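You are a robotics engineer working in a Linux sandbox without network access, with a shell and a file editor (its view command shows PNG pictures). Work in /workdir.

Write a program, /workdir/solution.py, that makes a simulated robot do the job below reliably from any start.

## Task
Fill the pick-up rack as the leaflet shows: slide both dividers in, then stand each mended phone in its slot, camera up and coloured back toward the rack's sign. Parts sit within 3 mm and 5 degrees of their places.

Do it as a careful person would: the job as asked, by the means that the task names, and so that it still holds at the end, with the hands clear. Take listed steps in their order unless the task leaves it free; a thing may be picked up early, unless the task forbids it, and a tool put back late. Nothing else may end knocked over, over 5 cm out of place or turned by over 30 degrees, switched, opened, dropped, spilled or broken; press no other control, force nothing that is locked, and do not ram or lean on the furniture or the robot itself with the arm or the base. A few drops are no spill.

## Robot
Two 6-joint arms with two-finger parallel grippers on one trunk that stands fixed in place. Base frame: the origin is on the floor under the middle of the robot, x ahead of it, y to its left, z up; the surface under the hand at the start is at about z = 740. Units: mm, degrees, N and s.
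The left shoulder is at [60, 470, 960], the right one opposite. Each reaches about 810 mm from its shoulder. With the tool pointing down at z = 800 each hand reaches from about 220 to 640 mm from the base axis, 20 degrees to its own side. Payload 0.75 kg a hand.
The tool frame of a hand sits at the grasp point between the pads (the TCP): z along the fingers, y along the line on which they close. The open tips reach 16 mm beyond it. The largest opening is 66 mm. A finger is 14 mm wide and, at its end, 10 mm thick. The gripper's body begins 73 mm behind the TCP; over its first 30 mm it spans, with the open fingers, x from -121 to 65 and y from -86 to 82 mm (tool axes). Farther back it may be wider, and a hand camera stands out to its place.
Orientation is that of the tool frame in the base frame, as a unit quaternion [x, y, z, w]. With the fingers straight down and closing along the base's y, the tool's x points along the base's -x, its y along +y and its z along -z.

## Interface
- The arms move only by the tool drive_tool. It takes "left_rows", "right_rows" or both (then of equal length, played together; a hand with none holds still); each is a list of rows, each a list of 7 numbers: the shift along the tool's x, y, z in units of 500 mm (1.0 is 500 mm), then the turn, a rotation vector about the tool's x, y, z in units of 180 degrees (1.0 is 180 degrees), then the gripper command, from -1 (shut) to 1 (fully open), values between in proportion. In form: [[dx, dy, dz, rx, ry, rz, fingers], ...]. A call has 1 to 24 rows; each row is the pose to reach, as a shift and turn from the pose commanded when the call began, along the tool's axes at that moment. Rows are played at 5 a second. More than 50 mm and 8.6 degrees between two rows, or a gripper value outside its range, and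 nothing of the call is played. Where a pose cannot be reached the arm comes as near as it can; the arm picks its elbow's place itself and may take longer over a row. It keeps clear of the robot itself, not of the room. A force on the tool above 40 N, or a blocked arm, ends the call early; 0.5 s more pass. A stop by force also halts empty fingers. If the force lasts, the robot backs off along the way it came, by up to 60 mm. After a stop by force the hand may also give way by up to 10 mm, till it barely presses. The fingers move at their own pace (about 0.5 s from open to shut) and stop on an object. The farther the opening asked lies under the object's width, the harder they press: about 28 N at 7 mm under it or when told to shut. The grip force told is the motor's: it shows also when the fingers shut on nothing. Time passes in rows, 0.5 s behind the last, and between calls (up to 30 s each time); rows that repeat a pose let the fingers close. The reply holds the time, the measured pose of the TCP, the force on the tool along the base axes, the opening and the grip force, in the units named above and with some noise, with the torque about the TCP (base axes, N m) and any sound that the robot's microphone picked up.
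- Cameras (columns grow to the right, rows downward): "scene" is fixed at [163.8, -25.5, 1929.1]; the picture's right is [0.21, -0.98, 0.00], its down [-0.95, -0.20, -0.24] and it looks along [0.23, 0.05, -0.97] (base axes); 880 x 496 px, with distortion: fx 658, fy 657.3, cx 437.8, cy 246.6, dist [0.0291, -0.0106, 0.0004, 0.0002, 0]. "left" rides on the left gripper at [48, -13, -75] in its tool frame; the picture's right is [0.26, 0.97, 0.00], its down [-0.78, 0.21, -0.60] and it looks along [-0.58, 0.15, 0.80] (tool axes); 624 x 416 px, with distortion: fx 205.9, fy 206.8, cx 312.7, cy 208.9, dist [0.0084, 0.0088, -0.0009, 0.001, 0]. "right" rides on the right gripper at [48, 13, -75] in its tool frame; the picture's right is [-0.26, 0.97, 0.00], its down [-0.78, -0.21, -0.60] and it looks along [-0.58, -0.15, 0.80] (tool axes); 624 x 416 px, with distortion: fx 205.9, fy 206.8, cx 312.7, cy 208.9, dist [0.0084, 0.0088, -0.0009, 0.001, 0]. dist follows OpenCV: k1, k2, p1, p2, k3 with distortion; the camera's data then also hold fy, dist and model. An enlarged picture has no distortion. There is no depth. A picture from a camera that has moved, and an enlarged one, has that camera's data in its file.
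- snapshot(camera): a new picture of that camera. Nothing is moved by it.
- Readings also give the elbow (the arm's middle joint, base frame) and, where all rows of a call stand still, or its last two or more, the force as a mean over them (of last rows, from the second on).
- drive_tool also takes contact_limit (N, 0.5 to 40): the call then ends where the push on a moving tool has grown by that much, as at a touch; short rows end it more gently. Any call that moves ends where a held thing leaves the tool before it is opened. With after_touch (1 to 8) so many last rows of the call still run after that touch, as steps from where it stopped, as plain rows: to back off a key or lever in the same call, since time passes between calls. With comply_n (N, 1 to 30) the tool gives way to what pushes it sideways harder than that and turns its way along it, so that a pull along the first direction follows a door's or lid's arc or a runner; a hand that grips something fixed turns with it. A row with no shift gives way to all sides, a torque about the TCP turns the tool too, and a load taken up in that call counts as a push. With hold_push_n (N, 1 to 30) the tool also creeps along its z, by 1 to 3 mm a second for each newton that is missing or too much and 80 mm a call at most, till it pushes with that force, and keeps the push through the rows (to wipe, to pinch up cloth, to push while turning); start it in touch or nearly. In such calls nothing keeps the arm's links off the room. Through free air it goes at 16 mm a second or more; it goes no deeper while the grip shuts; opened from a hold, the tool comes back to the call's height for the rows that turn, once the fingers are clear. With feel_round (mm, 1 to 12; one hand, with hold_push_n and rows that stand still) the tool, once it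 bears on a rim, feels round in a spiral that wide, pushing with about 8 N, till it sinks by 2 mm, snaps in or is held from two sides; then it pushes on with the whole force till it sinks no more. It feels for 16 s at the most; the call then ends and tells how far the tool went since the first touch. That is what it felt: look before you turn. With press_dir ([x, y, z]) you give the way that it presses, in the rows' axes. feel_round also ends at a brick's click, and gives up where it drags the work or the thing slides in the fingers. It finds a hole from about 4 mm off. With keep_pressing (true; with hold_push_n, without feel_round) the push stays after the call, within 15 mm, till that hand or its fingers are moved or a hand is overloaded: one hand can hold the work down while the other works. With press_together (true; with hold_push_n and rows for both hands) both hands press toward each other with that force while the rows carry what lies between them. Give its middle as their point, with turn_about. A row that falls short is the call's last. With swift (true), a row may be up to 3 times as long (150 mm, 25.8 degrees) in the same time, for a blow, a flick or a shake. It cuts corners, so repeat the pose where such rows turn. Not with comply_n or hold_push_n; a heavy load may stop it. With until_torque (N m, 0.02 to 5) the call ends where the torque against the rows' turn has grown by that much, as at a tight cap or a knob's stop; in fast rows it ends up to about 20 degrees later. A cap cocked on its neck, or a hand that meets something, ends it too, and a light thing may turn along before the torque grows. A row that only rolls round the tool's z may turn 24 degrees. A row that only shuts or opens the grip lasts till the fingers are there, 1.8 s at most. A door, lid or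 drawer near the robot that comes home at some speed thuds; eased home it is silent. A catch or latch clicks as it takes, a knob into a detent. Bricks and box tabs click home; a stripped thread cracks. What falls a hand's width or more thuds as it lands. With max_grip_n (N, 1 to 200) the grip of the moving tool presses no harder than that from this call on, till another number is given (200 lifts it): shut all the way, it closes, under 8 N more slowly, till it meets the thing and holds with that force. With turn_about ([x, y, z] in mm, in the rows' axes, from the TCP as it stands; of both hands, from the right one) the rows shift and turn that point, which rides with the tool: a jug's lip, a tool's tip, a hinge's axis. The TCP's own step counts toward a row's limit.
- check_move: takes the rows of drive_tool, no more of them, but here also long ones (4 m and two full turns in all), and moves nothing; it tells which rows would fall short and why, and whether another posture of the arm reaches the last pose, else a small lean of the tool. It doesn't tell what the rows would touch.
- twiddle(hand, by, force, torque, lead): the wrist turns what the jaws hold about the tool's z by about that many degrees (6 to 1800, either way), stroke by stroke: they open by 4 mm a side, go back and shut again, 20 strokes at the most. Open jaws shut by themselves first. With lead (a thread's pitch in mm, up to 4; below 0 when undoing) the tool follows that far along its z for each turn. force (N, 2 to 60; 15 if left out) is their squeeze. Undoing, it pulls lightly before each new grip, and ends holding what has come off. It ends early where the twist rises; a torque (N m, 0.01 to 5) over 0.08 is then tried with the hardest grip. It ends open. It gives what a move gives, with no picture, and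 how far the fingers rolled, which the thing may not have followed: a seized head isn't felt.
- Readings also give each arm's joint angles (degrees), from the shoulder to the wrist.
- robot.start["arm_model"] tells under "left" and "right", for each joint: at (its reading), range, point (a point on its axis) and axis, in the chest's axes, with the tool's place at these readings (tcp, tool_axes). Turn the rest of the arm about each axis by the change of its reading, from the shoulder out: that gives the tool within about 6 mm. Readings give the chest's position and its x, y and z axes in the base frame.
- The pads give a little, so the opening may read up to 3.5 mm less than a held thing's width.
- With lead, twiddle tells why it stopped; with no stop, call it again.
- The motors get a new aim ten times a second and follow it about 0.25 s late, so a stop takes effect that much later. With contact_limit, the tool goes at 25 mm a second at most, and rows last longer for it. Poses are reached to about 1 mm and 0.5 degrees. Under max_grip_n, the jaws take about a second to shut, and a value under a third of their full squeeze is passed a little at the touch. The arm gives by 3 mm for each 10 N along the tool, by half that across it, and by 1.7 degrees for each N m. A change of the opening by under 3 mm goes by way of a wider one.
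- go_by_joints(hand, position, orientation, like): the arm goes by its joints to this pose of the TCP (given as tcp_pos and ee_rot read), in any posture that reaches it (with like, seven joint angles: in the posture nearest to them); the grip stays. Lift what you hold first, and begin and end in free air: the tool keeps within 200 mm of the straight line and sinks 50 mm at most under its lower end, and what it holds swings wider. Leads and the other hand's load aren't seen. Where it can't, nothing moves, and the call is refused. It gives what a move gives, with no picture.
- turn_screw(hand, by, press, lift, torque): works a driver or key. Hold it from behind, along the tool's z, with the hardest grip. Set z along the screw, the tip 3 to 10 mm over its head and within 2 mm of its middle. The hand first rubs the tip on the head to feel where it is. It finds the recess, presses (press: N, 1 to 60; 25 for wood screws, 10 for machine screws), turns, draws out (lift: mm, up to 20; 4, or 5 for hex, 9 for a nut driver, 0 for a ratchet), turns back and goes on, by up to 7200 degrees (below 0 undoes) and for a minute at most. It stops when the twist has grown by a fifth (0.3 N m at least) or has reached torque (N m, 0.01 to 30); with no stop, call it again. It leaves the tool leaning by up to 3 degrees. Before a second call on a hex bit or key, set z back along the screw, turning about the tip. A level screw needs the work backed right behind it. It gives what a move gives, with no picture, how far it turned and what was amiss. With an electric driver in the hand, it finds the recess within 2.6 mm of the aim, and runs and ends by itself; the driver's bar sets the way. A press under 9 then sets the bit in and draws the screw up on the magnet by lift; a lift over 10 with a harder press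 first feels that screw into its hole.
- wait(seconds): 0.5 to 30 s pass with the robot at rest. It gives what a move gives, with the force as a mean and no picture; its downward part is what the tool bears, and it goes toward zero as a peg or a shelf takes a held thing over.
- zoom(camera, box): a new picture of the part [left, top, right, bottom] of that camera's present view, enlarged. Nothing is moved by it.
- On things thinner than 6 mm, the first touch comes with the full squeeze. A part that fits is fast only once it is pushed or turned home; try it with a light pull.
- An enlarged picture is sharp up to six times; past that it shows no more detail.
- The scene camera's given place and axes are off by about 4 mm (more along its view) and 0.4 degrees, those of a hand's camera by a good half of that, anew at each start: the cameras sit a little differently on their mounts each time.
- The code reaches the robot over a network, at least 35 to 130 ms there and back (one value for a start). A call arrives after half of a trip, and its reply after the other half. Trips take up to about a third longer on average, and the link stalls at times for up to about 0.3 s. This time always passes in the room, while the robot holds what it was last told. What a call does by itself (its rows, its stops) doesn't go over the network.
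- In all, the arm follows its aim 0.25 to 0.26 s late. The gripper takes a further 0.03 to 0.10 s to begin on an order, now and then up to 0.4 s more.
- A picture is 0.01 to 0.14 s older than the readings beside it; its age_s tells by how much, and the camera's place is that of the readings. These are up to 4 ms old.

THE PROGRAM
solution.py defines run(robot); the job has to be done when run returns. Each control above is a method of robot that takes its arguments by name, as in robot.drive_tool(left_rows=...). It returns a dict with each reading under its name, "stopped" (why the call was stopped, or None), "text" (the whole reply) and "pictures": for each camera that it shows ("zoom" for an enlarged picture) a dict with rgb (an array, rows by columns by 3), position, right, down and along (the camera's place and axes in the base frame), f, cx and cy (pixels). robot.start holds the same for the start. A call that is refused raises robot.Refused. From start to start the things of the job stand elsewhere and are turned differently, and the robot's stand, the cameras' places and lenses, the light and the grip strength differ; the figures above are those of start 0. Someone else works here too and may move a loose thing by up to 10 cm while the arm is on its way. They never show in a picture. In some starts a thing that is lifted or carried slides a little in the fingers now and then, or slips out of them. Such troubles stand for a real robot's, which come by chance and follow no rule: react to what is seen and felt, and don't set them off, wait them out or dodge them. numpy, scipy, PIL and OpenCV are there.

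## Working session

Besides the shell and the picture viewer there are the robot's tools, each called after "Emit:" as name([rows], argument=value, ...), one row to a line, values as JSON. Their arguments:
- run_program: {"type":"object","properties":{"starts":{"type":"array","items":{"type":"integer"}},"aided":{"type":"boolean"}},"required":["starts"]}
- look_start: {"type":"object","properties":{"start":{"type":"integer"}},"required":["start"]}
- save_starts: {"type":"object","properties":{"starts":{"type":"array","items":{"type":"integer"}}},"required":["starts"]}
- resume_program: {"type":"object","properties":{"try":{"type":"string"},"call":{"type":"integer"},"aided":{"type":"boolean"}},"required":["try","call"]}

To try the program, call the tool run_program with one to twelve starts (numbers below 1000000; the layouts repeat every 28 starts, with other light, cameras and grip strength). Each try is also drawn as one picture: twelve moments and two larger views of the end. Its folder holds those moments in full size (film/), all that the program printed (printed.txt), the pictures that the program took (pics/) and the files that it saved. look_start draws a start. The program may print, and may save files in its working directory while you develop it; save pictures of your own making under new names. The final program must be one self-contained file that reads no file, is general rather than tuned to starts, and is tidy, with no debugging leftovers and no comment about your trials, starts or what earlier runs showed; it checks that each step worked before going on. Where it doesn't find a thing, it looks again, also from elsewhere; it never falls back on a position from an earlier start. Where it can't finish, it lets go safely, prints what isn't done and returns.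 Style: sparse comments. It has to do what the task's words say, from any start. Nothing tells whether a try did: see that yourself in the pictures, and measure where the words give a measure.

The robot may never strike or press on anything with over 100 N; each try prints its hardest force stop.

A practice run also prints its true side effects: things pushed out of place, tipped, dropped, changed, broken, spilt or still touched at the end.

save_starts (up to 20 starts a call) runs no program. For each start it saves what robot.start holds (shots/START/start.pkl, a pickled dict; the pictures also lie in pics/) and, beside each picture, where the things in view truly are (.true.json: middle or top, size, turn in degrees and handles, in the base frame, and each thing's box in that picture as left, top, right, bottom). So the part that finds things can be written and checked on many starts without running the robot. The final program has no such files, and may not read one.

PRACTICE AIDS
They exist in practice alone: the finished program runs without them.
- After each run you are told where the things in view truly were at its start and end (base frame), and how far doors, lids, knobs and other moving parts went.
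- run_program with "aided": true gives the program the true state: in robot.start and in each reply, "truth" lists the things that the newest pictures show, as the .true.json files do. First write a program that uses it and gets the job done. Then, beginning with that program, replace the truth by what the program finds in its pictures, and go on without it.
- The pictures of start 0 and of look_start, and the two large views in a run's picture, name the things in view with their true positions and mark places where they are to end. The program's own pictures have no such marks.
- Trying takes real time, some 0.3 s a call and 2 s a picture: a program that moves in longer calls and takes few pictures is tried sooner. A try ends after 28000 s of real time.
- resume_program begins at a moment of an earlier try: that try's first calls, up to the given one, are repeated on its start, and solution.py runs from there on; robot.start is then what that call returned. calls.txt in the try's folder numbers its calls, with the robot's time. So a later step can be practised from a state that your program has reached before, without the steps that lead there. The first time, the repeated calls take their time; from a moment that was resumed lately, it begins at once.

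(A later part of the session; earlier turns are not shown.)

```bash
cd /workdir/dev; sed -n 1,400p p9_job.py
```

```text
# ---------------------------------------------------------------- the hands' skills

CARRY = {"left": [-48, 18, 78, 0, 84], "right": [62, 35, 55, 0, 85]}


def cheapest(costs, fits):
    return next((k for k in np.argsort(costs)[:np.isfinite(costs).sum()] if fits(k)), None)


class Hands:
    def __init__(self, robot):
        self.rig = Rig(robot)
        self.bench = Bench(self.rig)
        self.left, self.right = self.arms = self.rig.left, self.rig.right
        self.rack, self.rng = self.bench.rack, np.random.default_rng(0)
        self.berths = {arm: self.berth(arm) for arm in self.arms}

    def berth(self, arm):
        """Where an empty hand waits: swung outward, as far as it takes to give the scene camera a free view."""
        eye, shoulder = self.rig.cameras["scene"].T[:3, 3], SHOULDER[arm.side]
        rays = lattice(box(215, 700, -580, 480, TABLE, TABLE), 15) - eye
        poses = [pose(rz(np.copysign(swing, shoulder[1])), shoulder) @ pose(ry(180), (325, 0, 70))
                 for swing in (45, 70, 90, 110)]
        return min(poses, key=lambda T: np.sum(Solid(arm_pieces(arm, arm.joints(T))).cast(eye, rays)[0] < 1))

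    def other(self, arm):
        return self.left if arm is self.right else self.right

    def go(self, arm, T, floor=TABLE + 40):
        world = self.bench.world([self.other(arm)], floor=floor)
        x, y = self.bench.edge
        over_table = Solid([box(x + 90, 640, y + 120, 480, 0, 1000)])
        for speed in 0.8 if arm.load else 1, 0.5, 0.4, 0.3, 0.3:
            if not self.rig.drive(arm, find_path(world, arm, arm.joints(T), over_table, self.rng), speed):
                return
            if not arm.stretched():
                break
        raise Trouble(f"the {arm.side} arm was stopped on its way")

    def park(self, arm, floor=TABLE + 40):
        """Out of the way; a load stays over the table."""
        T = arm.tool(np.r_[CARRY[arm.side], arm.q[5]]) if arm.load else self.berths[arm]
        if apart(arm.tool(), T)[0] > 50:
            self.go(arm, T, floor)

    def go_to_view(self, arm, target, distance, wanted):
        """Takes a camera to a roomy place to see a point from; wanted rates joint angles and camera poses."""
        self.park(self.other(arm))
        turn = Rotation.from_euler("ZYZ", self.rng.uniform([-180, 125, -180], [180, 180, 180], (2000, 3)), True)
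        C = np.array([pose(R) for R in turn.as_matrix()]) @ arm.lens
        world = self.bench.world([self.other(arm)])
        for farther in 1, 1.3, 1.7:
            C[:, :3, 3] = target - C[:, :3, :3] @ unit(np.array([0, -0.46, 1])) * distance * farther
            q = arm.joints(C @ inv(arm.lens))
            best = cheapest(strain(q) + duration(q, arm.q) / 30 + wanted(q, C),
                            lambda k: arm_gap(world, arm, q[k], OPEN) > 45)
            if best is not None:
                return self.go(arm, arm.tool(q[best]))
        raise Trouble(f"no place for the {arm.side} camera to look from")

    def look(self, arm, thing, least=0.55):
        """Measures a thing at rest with a hand's camera. The load and the phones in it may hide the rack."""
        here = SimpleNamespace(camera=arm.side, q=arm.q, T=arm.tool() @ arm.lens)
        slack = np.linalg.norm(self.rig.calibration.doubt(here)[3:])
        view = self.bench.zoom(arm.side, self.bench.extent(thing), 14 + 9 * slack)
        fit = self.bench.measure(thing, view)
        if fit.quality >= least:
            self.bench.note(thing, view, fit)
        elif not (thing is self.rack and arm.load and fit.points < 60):
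            raise Trouble(f"the {thing.name} is not where it was")
        return view, fit

    def fit_lens(self, arm):
        """The camera's true place on the hand, from how it sees the fingers."""
        fingers = np.vstack([TIPS * [1, 0, 9], TIPS * [1, 1.6, -1]])
        view = self.rig.zoom(arm.side, apply(arm.tool(), fingers))
        view.blockers = []
        return fit_outline(view, fingers_solid(arm.width), inv(arm.mount), np.diag([2] * 3 + [0.05] * 3),
                           COLOURS["finger"])

    def calibrate(self, arm, thing, distance):
        """Looks at one thing from five different postures; the scene camera shows that it stayed put."""
        lenses, visited, failures, calibration = [], [], 0, self.rig.calibration

        def novelty(q, C):
            if not visited:
                return abs(q[:, 3:] - [0, 80, 0]).sum(1) / 50
            return -np.linalg.norm((q[:, None] - visited) / [20, 20, 30, 30, 15, 80], axis=2).min(1).clip(0, 4)

        above, before = self.bench.from_above(thing)
        calibration.begin(arm, thing, above, before)
        self.bench.note(thing, above, before)
        arm.opening = OPEN
        while len(visited) - failures < 5:
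            self.go_to_view(arm, thing.points().mean(0), distance, novelty)
            visited.append(arm.q)
            if len(lenses) < 3:
                lenses.append(self.fit_lens(arm))
                best = max(lenses, key=lambda fit: fit.quality)
                arm.lens = inv(best.M) if best.quality > 0.5 else arm.mount
            try:
                view, fit = self.look(arm, thing, 0.66 - 0.03 * failures)
                calibration.add(arm, view, fit)
                self.bench.note(thing, view, fit)
            except Trouble:
                failures += 1
                if failures > 3:
                    raise
        self.park(arm)
        after = self.bench.from_above(thing)[1]
        bearings = [unit(apply(fit.M, thing.block).mean(0)) for fit in (before, after)]
        if np.linalg.norm(bearings[0] - bearings[1]) * after.M[2, 3] > 3:
            raise Trouble(f"the {thing.name} has moved")

    def inspect_load(self, arm, free=True):
        """Measures how the load lies in the fingers: as it was seized, slid a little or, in free air, turned far."""
        thing, grasp = arm.load, arm.grasp
        view = self.bench.zoom(arm.side, apply(arm.load_pose(), thing.hull_points), 30)

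        def attempt(slide, turn=0):
            G = arm.seized @ PADS @ pose(ry(turn)) @ inv(PADS)
            root = spread((G @ PADS, [1.2 * slide, 0.8, slide, 3.5 if grasp.width > 20 else 0.6, 1.3 * slide, 0.6]))
            fit = self.bench.fit(thing, view, view.T @ inv(arm.lens) @ inv(G), root)
            between_pads = thing.solid.distance((inv(arm.lens @ fit.M) @ PADS)[:3, 3]) < 6
            return fit._replace(quality=fit.quality * between_pads)

        fit = still = attempt(1)
        if still.points < 25 and not free:
            return
        slid = attempt(6)
        if slid.quality > max(still.quality + 0.04, 0.7 * still.quality + 0.25):
            fit = slid
        if fit.quality < 0.5 and free:
            view = self.bench.zoom(arm.side, apply(arm.tool(), box(-90, 90, -50, 50, -20, 120)))
            turned = max((attempt(7, turn) for turn in range(-80, 81, 20)), key=lambda fit: fit.quality)
            fit = turned if turned.quality > 0.6 else fit
        arm.askew = arm.askew + 1 if fit.quality < 0.35 else 0
        if arm.askew:
            raise Trouble(f"the {thing.name} lies askew in the {arm.side} hand")
        arm.grasp = grasp._replace(G=inv(arm.lens @ fit.M))
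        if fit is not still:
            arm.seized = arm.grasp.G
        thing.pose = arm.load_pose()

    def close_on(self, arm, thing, grasp, look):
        """From the standoff: looks again, moves in and shuts the fingers."""
        clear, wide = overlap(thing.solid, grasp), grasp.width > 20
        tips = TIPS * [1, grasp.opening / OPEN, 1]
        self.rig.line(arm, thing.pose @ grasp.G @ shift(z=-clear - 10))
        look()
        T = thing.pose @ grasp.G

        def miss(back, tolerance):
            return abs((apply(shift(z=back) @ inv(T) @ arm.tool(), tips) - tips) / tolerance).max()

        self.rig.settle(arm, T @ shift(z=-clear), lambda: miss(clear, [4, 1.3 if wide else 2.5, 4]),
                        T @ shift(z=-clear - 12))
        try:
            # A first short step shows whether a fingertip has come down on top of it.
            for back in [clear - 15] * int(clear > 22) + [0]:
                self.rig.settle(arm, T @ shift(z=-back), lambda: miss(back, [6, 2.5, 4 if back else 2]), None,
                                0.25, False, 2)
                if miss(back, [10, 5, np.clip(bite(grasp.G) - 2.8, 2, 5) if wide else 5]) > 1:
                    raise Trouble(f"the fingers do not get round the {thing.name}")
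            G = inv(thing.pose) @ arm.tool()
            self.rig.grip(arm, 0, ease=True)
            if not arm.holds(grasp):
                raise Trouble(f"the fingers did not get the {thing.name}")
        except Trouble:
            thing.misses.append(T)
            self.let_go(arm, grasp.opening, clear + 25)
            raise
        arm.load, arm.seized, arm.askew = thing, squared(G), 0
        arm.grasp = grasp._replace(G=arm.seized)
        thing.seat, thing.checked, thing.sought, thing.misses, thing.blanks = None, False, False, [], []
        thing.expect(arm.load_pose())

    def let_go(self, arm, opening, distance):
        arm.load = None
        self.rig.grip(arm, opening)
        self.rig.line(arm, arm.tool() @ shift(z=-distance), 0.4, free=False)

    def put_back(self, arm):
        """Sets a divider down in its stand and a phone on bare table, as low and as level as the grip allows."""
        thing, G, opening = arm.load, arm.grasp.G, arm.grasp.opening
        if thing.solid is DIVIDER:
            P, cost = thing.home @ np.array([pose(rx(lean)) for lean in range(-40, 41, 4)]), 0
            level = apply(thing.home, thing.block)[:, 2].min()
        else:
            tilts = self.rng.normal(size=(5000, 3)) * [1, 1, 0] * self.rng.choice([1, 12, 35], (5000, 1))
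            P = np.array([pose(rz(self.rng.uniform(0, 360)) @ rot(tilt) @ ry(self.rng.choice([0, 180])))
                          for tilt in tilts])
            P[:, :2, 3], level = self.rng.uniform(self.bench.edge + 90, [560, 450], (len(P), 2)), TABLE
            cost = 30 * (self.bench.ground_under(apply(P, thing.hull_points), 15) > TABLE).mean(1)
            cost += 14 * (P[:, 2, 2] < 0) + np.linalg.norm(abs(P[:, :2, 3]) - [430, 200], axis=1) / 50
        lowest = apply(P, np.vstack([thing.block, apply(G, hand_model(round(opening)).solid.points)]))[..., 2].min(1)
        P[:, 2, 3] += level + 2 - lowest
        q = arm.joints(np.array([P @ G, shift(z=50) @ P @ G, P @ G @ shift(z=-40)]))
        world, load = self.bench.world([self.other(arm)], floor=TABLE - 30), thing if thing.solid is PHONE else None
        best = cheapest(cost + strain(q).max(0) + (P[:, 2, 3] - level) / 2,
                        lambda k: arm_gap(world, arm, q[:, k], opening, arm.grasp, load).min() > (12 if load else 0))
        if best is None:
            raise Trouble(f"no way to lay the {thing.name} down")
        self.go(arm, shift(z=50) @ P[best] @ G)
        self.rig.line(arm, P[best] @ G, 0.2, free=False)
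        thing.expect(None)
        self.let_go(arm, opening, 40)

    def drag(self, thing):
        """Presses shut fingertips on a phone that is too far off or hemmed in, and draws it nearer and clear."""
        arm = min(self.arms, key=lambda arm: np.linalg.norm(thing.pose[:3, 3] - SHOULDER[arm.side]))
        world, out = self.bench.world(but=[thing], floor=TABLE - 30), thing.pose[:3, 3] - SHOULDER[arm.side]
        bearing, start = np.degrees(np.arctan2(out[1], out[0])), thing.pose
        moves = np.array([pose(p=-length * rz(bearing + angle)[:, 0])
                          for angle in range(-75, 76, 15) for length in (30, 50)])
        P = moves @ start
        gaps = np.array([world.distance(apply(start + share * (P - start), thing.hull_points)).min(1)
                         for share in (0, 0.3, 0.6, 1)])
        cost = np.linalg.norm(P[:, :3, 3] - SHOULDER[arm.side], axis=1).clip(620) / 3 + (20 - gaps[-1]).clip(0)
        cost += 20 * (self.bench.ground_under(apply(P, AROUND)) > TABLE).mean(1)
        cost[(gaps[1:].min(0) < np.minimum(gaps[0] - 3, 2)) | (P[:, :2, 3] < self.bench.edge + 50).any(1)] = np.inf
        move = moves[np.argmin(cost + self.rng.uniform(0, 4, len(cost)))]
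        thing.misses = []
        options = np.array(list(product((0, 15, -15, 30, -30, 45, -45), (10, 20, 30, 40, 48))))
        T = np.array([pose(rz(bearing) @ ry(180 - tilt), apply(start, [0, y, 0]) + [0, 0, 4]) for y, tilt in options])
        T = T @ shift(-PAD_X - 4, 0, -TIP)
        q = arm.joints(np.array([T, shift(z=50) @ T, move @ T]))
        best = cheapest(strain(q).max(0) + abs(options).sum(1) / 10,
                        lambda k: arm_gap(world, arm, q[:, k], 0).min() > 0)
        if best is None or cost.min() == np.inf:
            raise Trouble(f"the {thing.name} is out of reach")
        self.park(self.other(arm))
        arm.opening = 0
        self.go(arm, shift(z=50) @ T[best])
        self.look(arm, thing)
        T = shift(*(thing.pose - start)[:3, 3]) @ T[best]
        thing.expect(None)
        try:
            self.rig.line(arm, shift(z=5) @ T, 0.3)
            # Aimed this far below the surface, the soft arm presses with about 10 N.
            self.rig.drive(arm, subdivide(arm.joints(shift(z=-22) @ np.array([T, move @ T])), 1), 0.15, free=False)
        finally:
            self.rig.line(arm, shift(z=55) @ arm.tool(), 0.3, free=False)

    def in_the_air(self):
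        """Many poses of a load over the table, and the place that is best for it."""
        P = np.array([pose(R) for R in Rotation.random(3000, self.rng).as_matrix()])
        middle = np.array([self.bench.edge[0] + 200, 0, 880])
        P[:, :3, 3] = middle + self.rng.uniform([-70, -120, 0], [90, 160, 170], (3000, 3))
        return P, middle

    def show(self, arm):
        """Holds a phone's back up to the scene camera to tell which end has the lenses."""
        self.park(self.other(arm))
        thing, P, world = arm.load, self.in_the_air()[0], self.bench.world([self.other(arm)])
        q = arm.joints(P @ arm.grasp.G)
        eye = unit(self.rig.cameras["scene"].T[:3, 3] - P[:, :3, 3])
        best = cheapest(strain(q) + duration(q, arm.q) / 20 + 15 * (1 - (P[:, :3, 2] * eye).sum(1)),
                        lambda k: arm_gap(world, arm, q[k], OPEN, arm.grasp, thing) > 30)
        if best is None:
            raise Trouble(f"no way to show the {thing.name}")
        self.go(arm, arm.tool(q[best]))
        self.inspect_load(arm)
        thing.expect(arm.load_pose(), ROUGH)
        view, fit = self.bench.from_above(thing)
        turn = thing.weigh_ends(camera_end(view, fit.M))
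        arm.seized, arm.grasp = turn @ arm.seized, arm.grasp._replace(G=turn @ arm.grasp.G)
        thing.end += 0.4

    def meeting(self, giver, taker, grasp):
        """A pose of the load over the table that both hands reach with ease, or None."""
        (P, middle), world = self.in_the_air(), self.bench.world()
        for scale in 1, 0.5, 0:
            q = [arm.joints(np.array([P @ G, P @ G @ shift(z=-STANDOFF)]))
                 for arm, G in ((giver, giver.grasp.G), (taker, grasp.G))]
            cost = strain(q[0]).max(0) + strain(q[1]).max(0) + duration(q[0][0], giver.q) / 12
            cost += np.linalg.norm((P[:, :3, 3] - middle) / [70, 150, 50], axis=1)
            best = np.argsort(cost)[:80]
            gap = np.minimum(arm_gap(world, giver, q[0][:, best], OPEN, giver.grasp, giver.load),
                             arm_gap(world, taker, q[1][:, best], OPEN)).min(0)
            a, b = (bone_points(arm.bones(angles[0, best])) for arm, angles in zip((giver, taker), q))
            gap = np.minimum(gap, np.linalg.norm(a[:, :, None] - b[:, None], axis=3).min((1, 2)) - 2 * BONE)
            cost = cost[best] + np.where(gap > 20, np.clip(50 - gap, 0, 50) / 8, np.inf)
            P = P[best[np.argsort(cost)[:min(10, np.isfinite(cost).sum())]]]
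            if not len(P) or not scale:
                return P[0] if len(P) else None
            steps = self.rng.normal(size=(60, 6)) * scale * [25, 25, 25, 10, 10, 10]
            P = np.concatenate([P] + [P @ twist(step) for step in steps])


# ---------------------------------------------------------------- the job


def entry(thing):
    """How far over its seat a thing is just clear of the rack."""
    if thing.solid is DIVIDER:
        return STEPS[0] - GROOVE_FLOOR
    row = SLOT_Y.index(thing.place[1, 3])
    return STEPS[row] - SLOT_FLOORS[row]


def seating(thing, grasps):
    """The tool's poses over a slot and on its way back, in the rack's frame."""
    seated = thing.place @ np.array([grasp.G for grasp in grasps])
    return np.array([shift(z=z) @ seated for z in (0, entry(thing), entry(thing) + 25)] + [seated @ shift(z=-35)])


def crowding(world, T, grasp, least=-1.5):
    gap = hand_gap(world, T, grasp.width + 8, 4).min()
    return max(7 - gap, 0) + 5 * max(2 - gap, 0) if gap > least else np.inf


class Job(Hands):
    drawn = False

    def final_costs(self, thing, grasps, least=-1.5):
        """What it costs the right hand to seat a thing with each of these grasps."""
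        world, T = self.bench.world(but=[thing], floor=TABLE), self.rack.pose @ seating(thing, grasps)
        cost = strain(self.right.joints(T)).max(0)
        for k in np.flatnonzero(np.isfinite(cost)):
            cost[k] += crowding(world, T[:, k], grasps[k], least)
        return cost

    def rack_costs(self, poses):
        """How hard the awkward slots are to fill, for each of these poses of the empty rack."""
        pieces, total = list(RACK.corners), 0
        for thing in sum(self.steps(), []):
            grasps = DIVIDER_GRASPS if thing.solid is DIVIDER else FINALS
            T, world = seating(thing, grasps), Solid(pieces)
            cost = np.array([grasp.cost + crowding(world, T[:, k], grasp) for k, grasp in enumerate(grasps)])
            T, cost = T[:, cost < 40], cost[cost < 40]
            total += (cost + strain(self.right.joints(poses[:, None, None] @ T)).max(1)).min(1).clip(8, 120) - 8
            pieces.append(apply(thing.place, thing.block))
        return total

    def handier_pose(self):
        """A pose close by for the empty rack, if its slots are much easier to reach there."""
        steps = [(x, y, turn) for x, y, turn in product(*[range(-36, 37, 12)] * 2, range(-18, 19, 6))
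                 if np.hypot(x, y) < 37]
        steps = np.array(sorted(steps, key=np.linalg.norm))
        P = np.array([shift(x, y) @ self.rack.pose @ pose(rz(turn)) for x, y, turn in steps])
        world = self.bench.world(but=[self.rack] + self.bench.riders(self.rack), floor=TABLE - 30)
        points = apply(P, self.rack.hull_points)
        gap, inset = world.distance(points).min(1), (points[..., :2] - self.bench.edge).min((1, 2))
        cost = self.rack_costs(P) + np.linalg.norm(steps, axis=1) / 12
        cost[(gap < min(gap[0], 15)) | (inset < min(inset[0], 0))] = np.inf
        return P[cost.argmin()] if cost.min() < cost[0] - 12 else None

    def draw_rack_near(self):
        """Slides the rack by the top of its back wall: once at most, and only while it holds no phone."""
        if self.drawn or any(phone.seat is not None for phone in self.bench.phones):
            return
        goal = self.handier_pose()
        if goal is None:
            return
        arm, wall = self.right, Thing("rack's back wall", WALL, "rack")
        ends = np.array([self.rack.pose, goal]) @ WALL_PLACE
        T = ends[:, None] @ np.array([grasp.G for grasp in WALL_GRASPS])
        q, world = arm.joints(np.vstack([T, T @ shift(z=-STANDOFF)])), self.bench.world(but=[self.rack])
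        best = cheapest(strain(q).max(0) + abs(q[1] - q[0]).max(1) / 10 + [grasp.cost for grasp in WALL_GRASPS],
                        lambda k: arm_gap(world, arm, q[::2, k], 30).min() > 10)
        if best is None:
            return

        def look():
            self.look(arm, self.rack, 0.45)
            wall.expect(self.rack.pose @ WALL_PLACE)

        grasp = WALL_GRASPS[best]
        self.park(self.left)
        arm.opening = grasp.opening
        self.go(arm, T[0, best] @ shift(z=-STANDOFF))
        look()
        self.close_on(arm, wall, grasp, look)
        self.drawn = True
        try:
            self.rig.line(arm, shift(z=1) @ pose(rz(heading(goal) - heading(self.rack.pose)), goal[:3, 3])
                          @ shift(*-self.rack.pose[:3, 3]) @ arm.tool(), 0.15, free=False)
        finally:
            self.rack.pose = levelled(arm.tool() @ inv(arm.grasp.G) @ inv(WALL_PLACE))
            self.let_go(arm, grasp.opening, 60)
        self.recover()

    def ground_costs(self, T, bites):
        """For picking poses: the hand's body must clear the ground, and a fingertip may land on a mat's block."""
        body, heels = apply(T, hand_model(OPEN).body), apply(T, HEELS)
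        room = (body[..., 2] - self.bench.ground_under(body, 8)).min(1)
        blocked = (np.minimum(self.bench.ground_under(heels), MAT) - heels[..., 2]).max(1).clip(0)
        return np.where(room > 0, (8 - room).clip(0) / 1.5, np.inf) + 2 * (5.5 - bites + blocked).clip(0, 4)

    def choose_grasp(self, thing, keep=None):
        """The arm and grasp that make for the easiest way from where a thing lies to its place."""
        divider = thing.solid is DIVIDER
        grasps = DIVIDER_GRASPS if divider else top_grasps(thing.pose)
        to_go = None if divider else costs_to_go(self.final_costs(thing, FINALS))
        G = np.array([grasp.G for grasp in grasps]).reshape(-1, 4, 4)
        T, options = thing.pose @ G, []
        own = np.array([grasp.cost for grasp in grasps])
```

```bash
cd /workdir/dev; sed -n 401,810p p9_job.py
```

```text
        own += self.final_costs(thing, grasps) if divider else self.ground_costs(T, bite(G))
        for arm in [self.right] if divider else self.arms:
            q = arm.joints(np.array([T, T @ shift(z=-STANDOFF)]))
            cost = strain(q).max(0) + own + (0 if divider else (to_go[arm.side] + TAKE_COSTS).min())
            for miss in thing.misses:
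                cost += 7 * np.exp(-np.linalg.norm((T - miss)[:, :3, 2:] * [30, 1], axis=(1, 2)) / 22)
            if keep:
                cost += np.minimum(abs(q[0] - keep[1]).max(1) / 6, 6) if arm is keep[0] else 6
            options += [(cost[k], arm, grasps[k], q[:, k]) for k in np.flatnonzero(np.isfinite(cost))]
        world, best = self.bench.world(but=[thing], floor=TABLE - 30), (np.inf, None, None)
        for cost, arm, grasp, q in sorted(options, key=lambda option: option[0]):
            if cost >= best[0]:
                break
            gap = arm_gap(world, arm, q, grasp.opening).min()
            if gap < 0.5 and arm_gap(world, arm, q, grasp.opening, spare=0).min() < (-3 if keep else -6):
                continue
            cost += max(8 - gap, 0) / 1.5 + 3 * max(2 - gap, 0)
            if not divider and cost < best[0]:
                rest = to_go[arm.side] - (to_go[arm.side] + TAKE_COSTS).min()
                cost += (meeting_costs(grasp, cost + rest + TAKE_COSTS < best[0]) + rest).min()
            if cost < best[0]:
                best = cost, arm, grasp
        if best[0] == np.inf and (divider or to_go["left"].min() == np.inf):
            raise Trouble(f"no way to take the {thing.name} to its place")
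        return best[1:]

    def go_beside(self, thing):
        """Takes the right hand's camera to where it sees the side of a divider."""
        others = [apply(inv(thing.pose), t.pose[:3, 3]) for t in self.bench.resting(thing) if t.solid is DIVIDER]
        sides = [-np.sign(p[0]) for p in others if np.linalg.norm(p) < 70] or [1, -1]

        def wanted(q, C):
            across = unit(apply(inv(thing.pose), C[:, :3, 3]))[:, 0]
            return 20 * np.clip(0.6 - np.max([side * across for side in sides], 0), 0, 1)

        self.go_to_view(self.right, thing.points().mean(0), 240, wanted)

    def go_in_front(self, aside):
        """Takes the right hand's camera to where it sees the phones' backs, with the rack across the picture."""
        middle = self.rack.pose @ shift(z=95)

        def wanted(q, C):
            C = inv(middle) @ C
            return 12 * np.linalg.norm(unit(C[:, :3, 3]) - [aside, -0.5, 0.85], axis=1) + 6 * abs(C[:, 0, 1])

        self.go_to_view(self.right, middle[:3, 3], 255, wanted)

    def view_divider(self, thing):
        """Tells its high end from its low end."""
        self.go_beside(thing)
        view = self.bench.zoom("right", thing.points(), 30)
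        fit = max((self.bench.fit(thing, view, thing.pose @ pose(rz(flip)), np.diag(STANDING)) for flip in (0, 180)),
                  key=lambda fit: fit.quality)
        if fit.quality < 0.45:
            raise Trouble(f"the {thing.name} is not where it was")
        self.bench.note(thing, view, fit)

    def sight(self, arm, thing, grasp):
        try:
            view, fit = self.look(arm, thing)
        except Trouble:
            thing.misses.append(thing.pose @ grasp.G)
            thing.blanks.append(thing.pose)
            raise
        if thing.solid is PHONE:
            thing.weigh_ends(camera_end(view, fit.M))

    def pick(self, thing):
        if thing.solid is DIVIDER:
            self.view_divider(thing)
        else:
            self.bench.survey_ground(self.bench.overview())
        keep = None
        for _ in range(4):
            arm, grasp = self.choose_grasp(thing, keep)
            if thing.solid is PHONE and (arm is None or len(thing.misses) > 3):
                return self.drag(thing)
            T = thing.pose @ grasp.G @ shift(z=-STANDOFF)
            distance, angle = apart(arm.tool(), T)
            if keep and distance < 25 and angle < 15:
                break
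            self.park(self.other(arm))
            arm.opening = grasp.opening
            if thing.misses and not keep and thing.solid is PHONE:
                self.go_to_view(arm, thing.pose[:3, 3], 190, lambda q, C: 8 * C[:, 2, 2])
            else:
                self.go(arm, T)
            self.sight(arm, thing, grasp)
            keep = arm, arm.joints(thing.pose @ grasp.G)
        else:
            raise Trouble(f"no steady view of the {thing.name}")
        thing.home = thing.pose if thing.home is None else thing.home
        self.close_on(arm, thing, grasp, lambda: self.look(arm, thing, 0.5))
        self.rig.line(arm, shift(z=45) @ arm.tool(), 0.4, free=False)
        self.inspect_load(arm)

    def hand_over(self, giver):
        taker, thing = self.other(giver), giver.load
        self.park(taker)
        for _ in range(3):
            to_go = costs_to_go(self.final_costs(thing, FINALS))[giver.side]
            cost = meeting_costs(giver.grasp, np.isfinite(to_go)) + to_go
            plans = ((TAKES[k], self.meeting(giver, taker, TAKES[k])) for k in np.argsort(cost)[:8] if cost[k] < np.inf)
            grasp, P = next((plan for plan in plans if plan[1] is not None), (None, None))
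            if grasp is None:
                raise Trouble(f"no way to pass the {thing.name} on")
            planned = giver.grasp.G
            self.go(giver, P @ planned)
            self.inspect_load(giver)
            if apart(planned, giver.grasp.G)[0] < 8:
                break
        thing.expect(giver.load_pose(), np.array([4, 4, 4, 2, 2, 2.0]))
        taker.opening = grasp.opening
        self.go(taker, thing.pose @ grasp.G @ shift(z=-STANDOFF))
        self.look(taker, thing, 0.45)
        self.close_on(taker, thing, grasp, lambda: self.look(taker, thing, 0.45))
        self.let_go(giver, giver.grasp.opening, STANDOFF)
        self.inspect_load(taker)

    def over(self, thing, offset, lean=0.0):
        """The tool's pose that holds the load so far off its seat, in the rack's axes, leaning toward the sign."""
        return self.rack.pose @ shift(*offset) @ thing.place @ pose(rx(lean)) @ self.right.grasp.G

    def foot_error(self, thing, T):
        """How far the ends of the load's foot are from where this pose of the tool would have them."""
        foot = np.array([[0, -52, 0], [0, 52, 0]] if thing.solid is DIVIDER else [[-22, -62.5, 0], [22, -62.5, 0]])
        foot = apply(inv(self.right.grasp.G), foot)
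        return (apply(self.right.tool(), foot) - apply(T, foot)) @ self.rack.pose[:3, :3]

    def hover(self, thing, T, tolerance, free):
        self.rig.settle(self.right, T, lambda: abs(self.foot_error(thing, T) / tolerance).max(), shift(z=11) @ T,
                        0.3, free)

    def lower(self, thing, T, patience):
        """One step down; False if the load bears on something. Long steps against a rim would tip the rack."""
        self.rig.line(self.right, T, 0.25, free=False)
        short = self.foot_error(thing, T)[:, 2].mean() - patience
        return short < (2.5 if self.right.upward_force > max(self.right.drags) + 3 else 7.5)

    def insert(self, thing):
        arm, rim, divider = self.right, entry(thing), thing.solid is DIVIDER
        self.park(self.left)
        self.go(arm, self.over(thing, (0, 0, rim + 25)))
        for attempt, (across, along) in enumerate(((0, 0), (0, 1.5), (1.5, 1), (-1.5, 2), (0, 3))):
            self.inspect_load(arm)
            self.look(arm, self.rack, 0.4)
            if self.final_costs(thing, [arm.grasp], -4)[0] == np.inf:
                arm.grasp = arm.grasp._replace(final=False)
                return
            if divider:
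                # It clears the back wall, then rides down it, leaning so that its toe clears the front wall.
                lean = 2.5 + along
                steps = [self.over(thing, (across, -3 - along, rim + z), lean) for z in (6, -10, -18)]
                steps += [self.over(thing, (0, 2 + along, z), lean) for z in (52, 33, 26, 18)]
                steps.append(self.over(thing, (0, 0, 6), 1))
            else:
                steps = [self.over(thing, (0, across, z)) for z in (rim + 8, rim - 8, rim - 16)]
                steps.append(self.over(thing, (0, 0, 6)))
            self.hover(thing, steps[0], [0.9, 2.2, 3.5] if divider else [3, 1.2, 3.5], True)
            if all(self.lower(thing, step, attempt / 2) for step in steps[1:]):
                return self.seat(thing)
            self.rig.line(arm, shift(z=17) @ steps[0], 0.3, free=False)
        arm.grasp = arm.grasp._replace(final=not divider)
        raise Trouble(f"the {thing.name} does not go in")

    def seat(self, thing, by_sight=True):
        """Sets the load down in the middle of its slot, lets go and measures how it stands."""
        arm, phone = self.right, thing.solid is PHONE

        def error():
            return self.foot_error(thing, self.over(thing, (0, 0, 0))).mean(0)

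        for attempt in range(4 if phone else 1):
            if phone:
                if by_sight:
                    self.inspect_load(arm, free=False)
                    self.look(arm, self.rack, 0.36)
                    if (abs(error()[:2]) > [14, 7]).any():
                        raise Trouble(f"the {thing.name} seems to be beside its slot")
                if attempt and abs(error() / [0.9, 1.3, 4]).max() < 1 + 0.3 * attempt:
                    break
                self.hover(thing, self.over(thing, (0, 0, 5)), [0.9, 1.5, 4], False)
            self.rig.line(arm, self.over(thing, (0, 0, -2.5)), 0.2, free=False)
        if error()[2] > 8:
            raise Trouble(f"the {thing.name} does not go home")
        thing.seat = inv(self.rack.pose) @ arm.load_pose()
        thing.expect(arm.load_pose())
        self.let_go(arm, self.release_opening(thing, arm.grasp), 45)
        self.review(thing)

    def release_opening(self, thing, grasp):
        world, T = self.bench.world(but=[thing], floor=TABLE), thing.pose @ grasp.G
        openings = np.minimum(grasp.width + np.array([10, 14, 18]), OPEN)
        return max(o for o in openings if o == openings[0] or hand_gap(world, T, o, 0) > 4)

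    def check(self, thing, view):
        """A thing's pose in the rack, by a picture in which the rack has just been measured; None if it is unseen."""
        home = self.rack.pose @ thing.place
        if thing.solid is DIVIDER:
            fit = self.bench.fit(thing, view, home, np.diag([0.6, 1.2, 2, 0.6, 0.8, 0.4]))
        else:
            # A phone either stands upright or has tipped over against one wall of its slot.
            foot = home @ shift(np.clip((thing.seat - thing.place)[0, 3], -10, 10), -62.5)
            fit, *tipped = (self.bench.fit(thing, view, foot @ pose(rx(lean), (0, 0, -0.3 * lean)) @ shift(y=62.5),
                                           spread((shift(y=-62.5), [3.5, 0.3, 1.2, 0.2 + abs(lean) / 5, 0.6, 0.2])))
                            for lean in (0, 5, -5))
            fit = max([fit] + [f for f in tipped if f.quality > fit.quality + 0.08], key=lambda f: f.quality)
        return inv(self.rack.pose) @ view.T @ fit.M if fit.quality > 0.55 else None

    def rack_views(self, thing):
        """Pictures in which the rack has been measured, each from another side."""
        for aside in 0, 0.4, -0.4:
            if thing.solid is DIVIDER:
                self.go_beside(thing)
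            else:
                self.go_in_front(aside)
            yield self.look(self.right, self.rack, 0.45)[0]
            if thing.solid is PHONE and not aside:
                for arm in self.arms:
                    self.park(arm)
                yield from filter(None, [self.bench.survey_rack()])

    def review(self, thing):
        """Measures a thing in the rack, and the phones that a hand may have brushed, till two sightings agree."""
        def gap(pair):
            return np.dot(apart(*pair), [1, 0.4])

        thing.checked = False
        sightings = {t: [t.seat] * t.checked for t in self.bench.riders(self.rack) if t is thing or t.solid is PHONE}
        unseen = set(sightings)
        for view in self.rack_views(thing):
            for each, seats in list(sightings.items()):
                seat = self.check(each, view)
                if seat is not None:
                    seats.append(seat)
                    unseen.discard(each)
                    pair = min(combinations(seats, 2), key=gap, default=(seat, seat))
                    each.seat = between(*pair, 0.5) if gap(pair) < 3 else seat
                    each.expect(self.rack.pose @ each.seat)
                    if len(seats) > 1 and gap(pair) < 1.7:
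                        del sightings[each]
            if not sightings:
                break
        for each in self.bench.riders(self.rack):
            if each is thing or each.solid is PHONE:
                each.checked = each not in unseen
        if not thing.checked:
            thing.pose = thing.seat = None
            raise Trouble(f"the {thing.name} does not stand in its slot")

    def straighten(self, thing):
        """Takes hold of a thing in its slot, shifts it by what it was seen to be off and sets it down again."""
        arm, grasps = self.right, DIVIDER_GRASPS if thing.solid is DIVIDER else TAKES[len(RELAYS):]
        cost = self.final_costs(thing, grasps) + [grasp.cost for grasp in grasps]
        if cost.min() == np.inf:
            raise Trouble(f"no room to take the {thing.name} again")
        grasp = grasps[np.argmin(cost + duration(arm.joints(thing.pose @ np.array([g.G for g in grasps])), arm.q) / 4)]
        grasp = grasp._replace(opening=self.release_opening(thing, grasp))
        self.park(self.left)
        arm.opening = grasp.opening
        self.go(arm, thing.pose @ grasp.G @ shift(z=-50))
        self.close_on(arm, thing, grasp, lambda: self.look(arm, thing, 0.45))
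        self.rig.line(arm, shift(z=5) @ arm.tool(), 0.25, free=False)
        self.seat(thing, by_sight=False)

    def place(self, thing):
        """Does whatever is left to do, from wherever the thing is."""
        again, phone = 0, thing.solid is PHONE
        for _ in range(16):
            holder = self.bench.holder(thing)
            if holder and (holder.askew > 1 or not phone and not holder.grasp.final):
                self.put_back(holder)
                self.recover()
            elif holder and phone and thing.end < 1:
                self.show(holder)
            elif holder is self.right and holder.grasp.final:
                self.insert(thing)
            elif holder:
                self.hand_over(holder)
            elif thing.pose is None:
                self.search(thing)
            elif thing.seat is None:
                self.pick(thing)
            elif not thing.checked:
                self.review(thing)
            elif thing.in_place(2.2 + 0.2 * again if phone else 3, 3.5):
                return
            else:
                again += 1
                self.straighten(thing)
        raise Trouble(f"the {thing.name} does not come to its place")

    def search(self, thing):
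        """Looks for a thing on the table, then with the hands' cameras. Once handled, it may be face down or seated."""
        def found(camera):
            top, sides = self.bench.overview(camera), 1 + (thing.solid is PHONE and thing.home is not None)
            return any(self.bench.find(thing, top, face_down=side) for side in range(sides))

        for arm in self.arms:
            self.park(arm)
        if found("scene"):
            return
        if thing.home is not None and not thing.sought:
            thing.seat, thing.pose, thing.sought = thing.place, self.rack.pose @ thing.place, True
            return self.review(thing)
        for arm, side in (self.right, -1), (self.left, 1):
            for x, y in () if arm.load else ((480, 120), (480, 400)):
                self.go_to_view(arm, np.array([x, side * y, TABLE]), 330, lambda q, C: 10 * C[:, 2, 2])
                if found(arm.side):
                    return
        raise Trouble(f"the {thing.name} is not to be seen")

    def back_off(self):
        """Draws a load straight out of the rack, and empty fingers straight back from what they are near."""
        for arm in sorted(self.arms, key=lambda arm: arm.load is not None):
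            try:
                if arm.load:
                    rise = self.over(arm.load, (0, 0, entry(arm.load) + 25))[:3, 3] - arm.tool()[:3, 3]
                    if arm is self.right and np.linalg.norm(rise[:2]) < 80 and rise[2] > 5:
                        self.rig.line(arm, shift(z=rise[2]) @ arm.tool(), 0.3, free=False)
                elif arm_gap(self.bench.world([self.other(arm)]), arm, arm.q, arm.width) < 15:
                    self.let_go(arm, min(max(arm.opening, arm.width + 10, 18), OPEN), 50)
            except Trouble as trouble:
                print(f"Backing off another way: {trouble}.")
            self.park(arm)

    def recover(self):
        self.back_off()
        self.bench.survey()

    def persist(self, step, *things):
        for attempt in range(6):
            try:
                if attempt:
                    self.recover()
                return step(*things)
            except Trouble as trouble:
                if attempt == 5:
                    raise
                print(f"Trying again: {trouble}.")

    def calibrate_on_best(self, arm):
        bright = [t for t in self.bench.resting() if t.solid is PHONE and t.colour != "black"]
        if arm is self.right and self.rack.pose is not None:
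            self.calibrate(arm, self.rack, 300)
        elif bright:
            handy = [400, SHOULDER[arm.side][1] / 2]
            self.calibrate(arm, min(bright, key=lambda t: np.linalg.norm(t.pose[:2, 3] - handy)), 210)
        else:
            raise Trouble("no phone is to be seen")

    def prepare(self):
        for arm in self.right, self.left:
            self.rig.anchor(arm)
            self.park(arm, TABLE + 120)
        self.bench.survey()

    def steps(self):
        """The leaflet's steps; within each, what stands farthest comes first."""
        def reach(thing):
            return np.linalg.norm((self.rack.pose @ thing.place)[:2, 3] - SHOULDER["right"][:2])

        return [sorted(step, key=reach, reverse=True) for step in [self.bench.dividers] + self.bench.rows]

    def work(self):
        self.persist(self.prepare)
        for arm in self.right, self.left:
            self.persist(self.calibrate_on_best, arm)
        self.persist(self.bench.survey)
        if self.rack.pose is None:
            self.persist(self.search, self.rack)
        for number in 3 * [0, 1, 2, 3]:
            self.attempt(self.draw_rack_near)
            for thing in 3 * self.steps()[number]:
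                if not thing.in_place(2.6 if thing.solid is PHONE else 3, 4):
                    self.attempt(self.place, thing)
            if not all(divider.checked for divider in self.bench.dividers):
                raise Trouble("the dividers are not in")

    def attempt(self, step, *things):
        try:
            self.persist(step, *things)
        except Trouble as trouble:
            print(f"Leaving it for now: {trouble}.")
            self.leave()

    def leave(self):
        """Empties the hands and takes them clear."""
        try:
            self.persist(self.empty_hands)
        except Trouble as trouble:
            print(f"The hands are not clear: {trouble}.")

    def empty_hands(self):
        self.back_off()
        for arm in self.arms:
            if arm.load:
                self.put_back(arm)
                self.recover()


def run(robot):
    job = Job(robot)
    try:
        job.work()
    except Trouble as trouble:
        print(f"Giving up: {trouble}.")
    job.leave()
    undone = [thing.name for thing in job.bench.dividers + job.bench.phones if not thing.in_place()]
    print("Not in place: " + ", ".join(undone) + "." if undone else "The rack is filled.")
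```

```bash
cd /workdir/dev; cat ed.py; cat t101.py | head -60; cat mk.sh; cat dbg.py | head -150
```

```text
def sub(f, a, b, n=1):
    s=open(f).read(); assert s.count(a)==n, (f,a[:70],s.count(a)); open(f,'w').write(s.replace(a,b))
def cut(f, start, end, new):
    s=open(f).read(); assert s.count(start)==1,(start,s.count(start)); i=s.index(start); j=s.index(end,i+1) if end else len(s); open(f,'w').write(s[:i]+new+s[j:])
from replay import *
import sys,re
def first_overview(d):
    fs=sorted(glob.glob(f"{d}/pics/*_zoom.json"),key=lambda f:int(f.split('/')[-1].split('_')[0]))
    f=fs[0]; j=json.load(open(f)); j['rgb']=cv2.imread(f[:-5]+'.png')[:,:,::-1]; return View(j)
def cases():
    for d in sorted(glob.glob('/workdir/runs/021_*')+glob.glob('/workdir/runs/018_*')+glob.glob('/workdir/runs/020_*')):
        n=int(d.split('start')[1]); yield d[-11:],n,first_overview(d)
    for n in sorted(int(x.split('/')[-1]) for x in glob.glob('/workdir/shots/*')):
        s=pickle.load(open(f'/workdir/shots/{n}/start.pkl','rb')); v=View(s['pictures']['scene'])
        v.blockers=[(Solid(arm_pieces(Arm(h,s))),inv(v.T)) for h in SIDES]
        yield 'shot%d'%n,n,v
from fake import truth
from multiprocessing import Pool
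def f(x):
    name,n,v=x
    v.image=v.image*TopView(v).white_balance(); top=TopView(v)
    b=Bench(SimpleNamespace(arms={},calibration=None)); b.survey_table(top); tr=truth(n); b.rack.expect(truth_rack(tr))
    D=[pose(rz(t['yaw']),[*t['centre'][:2],744]) for t in tr if t['name']=='rack divider']
    if any(v.hidden(apply(inv(v.T)@T,DIVIDER.points)).any() for T in D) or len(D)<2: return None
    out=[]
    L=cv2.dilate(top.likeness('divider')*b.free(top)*b.on_table(top,15),np.ones((3,3)))
    c=top.match(L,b.dividers[0].block,stances(744,8,360),10)
    r=[next((i for i,(s,T) in enumerate(c) if np.linalg.norm((inv(P)@T)[:2,3]/[14,25])<1),99) for P in D]
    if max(r)>3:
        print(name,r,'edge',b.edge,'D',D[0][:2,3],[(round(s,2),*T[:2,3].astype(int).tolist()) for s,T in c],flush=True)
        if max(r)>50:
            u=v.project(D[0][:3,3]+[0,0,40]); cv2.imwrite('/tmp/d_%s.png'%name.strip('/'),cv2.resize(cv2.getRectSubPix(v.image[:,:,::-1].clip(0,255).astype(np.uint8),(180,130),tuple(u)),None,fx=3,fy=3,interpolation=cv2.INTER_CUBIC))
with Pool(2) as p: p.map(f,list(cases()))
mont(sorted(glob.glob('/tmp/d_*.png')),'/workdir/pics/m.png',4,450)
cd /workdir/dev; cat p[0-9]_*.py > S.py
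if [ -n "$1" ]; then cat S.py dbg.py $( [ "$1" != job ] && echo $1 ) > ../solution.py; fi


# ================================================================ development only
import pickle, time, sys, traceback
np.set_printoptions(suppress=True, linewidth=200, precision=1)
DBG = SimpleNamespace(truth={}, log=[], n=0, calls=0, robot=None, t0=time.time(), last=None, save=True, job=None, rest={}, held=lambda: [a.load.colour + ' mended phone' for a in (DBG.job.arms if DBG.job else []) if a.load])
def _truth(thing, T=None):
    T = thing.pose if T is None else T
    if thing.solid is RACK: t = DBG.truth.get('pick-up rack'); z = 740
    elif thing.solid is PHONE: t = DBG.truth.get(thing.colour + ' mended phone'); z = t and t[0]['centre'][2]
    else: t = DBG.truth.get('rack divider')
    if not t or T is None: return ''
    mid = apply(T, [0, 0, 48.5 if thing.solid is RACK else 52 if thing.solid is DIVIDER else 0])
    t = min(t, key=lambda a: np.linalg.norm(mid - a['centre']))
    return 'err %s yaw %.1f (tilt %.0f/%.0f)' % (mid - t['centre'], wrap(heading(T) - t['yaw']), np.degrees(np.arccos(min(1, abs(T[2, 2])))), t['tilt'])
class Spy:
    def __init__(s, r): s.r = r; s.start = r.start; s.Refused = r.Refused; s.take(r.start)
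    def take(s, reply):
        new = {}
        for t in reply.get('truth') or []: new.setdefault(t['name'], []).append(t)
        for k, v in new.items():
            old = DBG.rest.setdefault(k, v)
            if k != 'rack divider' and 'mailer' not in k and k not in DBG.held() and np.linalg.norm(np.subtract(old[0]['centre'], v[0]['centre'])) + abs(wrap(old[0]['yaw'] - v[0]['yaw'])) * (v[0]['tilt'] < 45) > 3.5:
                print('  MOVED c%d' % DBG.calls, k, old[0]['centre'], old[0]['yaw'], '->', v[0]['centre'], v[0]['yaw'], 'tilt', v[0]['tilt']); DBG.rest[k] = v
            elif k in DBG.held(): DBG.rest[k] = v
        DBG.truth.update(new)
        if 'right_tcp_pos' in reply: DBG.last = reply
        return reply
    def __getattr__(s, name):
        def call(**k):
            DBG.calls += 1
            r = s.take(getattr(s.r, name)(**k))
            if r.get('stopped'): print('  STOPPED', DBG.calls, r['stopped'])
            if name == 'drive_tool':
                DBG.log.append(dict(call=DBG.calls, args=k, reply={a: b for a, b in r.items() if a != 'pictures'}))
                if 'ound' in r['text'] or 'short' in r['text']: print('  TEXT', DBG.calls, [l for l in r['text'].split('\n') if 'ound' in l or 'short' in l])
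            return r
        return call
def _draw(view, items, name):
    im = np.ascontiguousarray(np.clip(view.image[:, :, ::-1], 0, 255).astype(np.uint8))
    for solid, M, col in items:
        for p in view.edge_points(solid, M, 6)[1]: cv2.circle(im, tuple((p * 8).astype(int).tolist()), 7, col, -1, cv2.LINE_AA, 3)
    cv2.imwrite(name, im, [cv2.IMWRITE_JPEG_QUALITY, 88])
def _wrapfit(f, rack):
    def g(view, *a):
        fit = f(view, *a); solid, guess = (RACK, a[0]) if rack else a[:2]
        DBG.n += 1
        DBG.fit = 'f%03d' % DBG.n
        if DBG.save:
            _draw(view, [(solid, guess, (255, 0, 0)), (solid, fit.M, (0, 0, 255))], 'f%03d_c%03d.jpg' % (DBG.n, DBG.calls))
        kind = 'R' if rack else 'P' if solid is PHONE else 'D' if solid is DIVIDER else solid.corners
        DBG.log.append(dict(call=DBG.calls, n=DBG.n, kind=kind, args=a if rack else a[1:], fit=tuple(fit), T=view.T, told=view.told, q=view.q, camera=view.camera,
                            gain=view.gain, f=view.f, c=view.c, blockers=[('R' if s is RACK else s.corners, M) for s, M in view.blockers]))
        return fit
    return g
fit_outline, fit_rack = _wrapfit(fit_outline, False), _wrapfit(fit_rack, True)
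_vi = View.__init__
def _vinit(s, picture, gain=np.float32(1)): _vi(s, picture, gain); s.gain = gain
View.__init__ = _vinit
_fit = Bench.fit
def _bfit(s, thing, view, T, root):
    fit = _fit(s, thing, view, T, root)
    x = ' plain %.2f end %.2f' % (plainness(view, fit.M), camera_end(view, fit.M)) if thing.solid is PHONE and thing.seat is None and thing not in [a.load for a in s.rig.arms.values()] else ''
    col = '' if thing.solid is RACK else ' col %.1f' % unlike(tone(view.colour_of(thing.solid, fit.M)), tone(COLOURS[thing.colour]))
    print('  %s c%d %s %s q %.2f n %d%s%s d %s %s' % (DBG.fit, DBG.calls, view.camera, thing.name, fit.quality, fit.points, col, x, untwist(inv(T) @ view.T @ fit.M), _truth(thing, view.T @ fit.M)))
    return fit
Bench.fit = _bfit
def _trace(cls, name, after=None):
    f = getattr(cls, name)
    def g(s, *a, **k):
        c = DBG.calls
        if not after: print(' >', name, c, 't', DBG.last['t'], *[getattr(x, 'name', getattr(x, 'side', '')) for x in a])
        r = f(s, *a, **k)
        if after: after(s, c, r, *a, **k)
        return r
    setattr(cls, name, g)
def _line(s, c, r, arm, T, *a, **k):
    print('    line c%d' % DBG.calls, arm.side, 'off', untwist(inv(T) @ arm.tool()), 'F', np.array(DBG.last[arm.side + '_wrist_force']), 'w', arm.width, *([] if not (arm.load and arm.grasp.final and DBG.job) else ['foot', DBG.job.foot_error(arm.load, DBG.job.over(arm.load, (0, 0, 0))).mean(0)]))
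def _go(s, c, r, arm, T, *a, **k):
    print('    go c%d-%d' % (c, DBG.calls), arm.side, 'at', T[:3, 3], 'q', arm.q.round(), 'off', untwist(inv(T) @ arm.tool()), 'w', arm.width)
def _grip(s, c, r, arm, o, *a, **k): print('    grip c%d' % DBG.calls, arm.side, o, 'w', arm.width, DBG.last[arm.side + '_grip_force'])
_trace(Rig, 'line', _line); _trace(Rig, 'grip', _grip)
if 'Job' in globals():
    _trace(Job, 'go', _go)
    _ji = Job.__init__
    def _jinit(s, r): _ji(s, r); DBG.job = s
    Job.__init__ = _jinit
    def _true(thing):
        T = DBG.truth.get('pick-up rack'); t = DBG.truth.get('rack divider' if thing.solid is DIVIDER else thing.colour + ' mended phone')
        if not (T and t): return ''
        R = pose(rz(T[0]['yaw']), [*T[0]['centre'][:2], 740]); want = apply(thing.place, [0, 0, 52 * (thing.solid is DIVIDER)])
        t = min(t, key=lambda a: np.linalg.norm(apply(inv(R), a['centre']) - want)); return 'TRUE %s tilt %s' % (apply(inv(R), t['centre']) - want, t['tilt'])
    def _seat(thing, seat):
        mid = shift(z=52 * (thing.solid is DIVIDER))
        return '%s %s %.1f mm %.1f deg %s' % (thing.name, (seat @ mid - thing.place @ mid)[:3, 3], *apart(seat @ mid, thing.place @ mid), _true(thing))
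    def _check(s, c, r, thing, view): print('  CHECK' if r is not None else '  UNSEEN', _seat(thing, thing.seat if r is None else r))
    _trace(Job, 'check', _check)
    def _agreed(s, c, r, thing):
        for t in s.bench.riders(s.rack):
            if t is thing or t.solid is PHONE: print('  AGREED' if t.checked else '  LOST', _seat(t, t.seat))
    _trace(Job, 'review', _agreed)
    def _front(s, c, r, aside): print('  FRONT', aside, apply(inv(s.rack.pose @ shift(z=95)), (s.right.tool() @ s.right.lens)[:3, 3]))
    _trace(Job, 'go_in_front', _front)
    def _co(s, c, r, arm, thing, grasp, look): print('  HOLD', arm.side, 'wide' if grasp.width > 20 else 'flat', 'final' if grasp.final else '', 'tip', apply(arm.grasp.G, [PAD_X, 0, TIP]), 'dir', arm.grasp.G[:3, 2] * 10, 'q', arm.q.round())
    _trace(Job, 'close_on', _co)
    for _n in 'drag draw_rack_near calibrate put_back pick hand_over insert seat straighten search recover review show'.split():
        if hasattr(Job, _n): _trace(Job, _n)
_run = run if 'run' in globals() else None
def run(robot):
    out = sys.stdout; sys.stdout = open('dbg.txt', 'w', 1)
    try: (experiment if 'experiment' in globals() else _run)(Spy(robot))
    except Exception: traceback.print_exc(file=sys.stdout)
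    finally:
        sys.stdout.close(); sys.stdout = out
        print(''.join([l for l in open('dbg.txt') if not l.startswith(' ')][-14:]), end='')
        print('calls', DBG.calls, 'real', round(time.time() - DBG.t0), 'sim', DBG.last['t'])
        pickle.dump(DBG.log, open('log.pkl', 'wb'))
```

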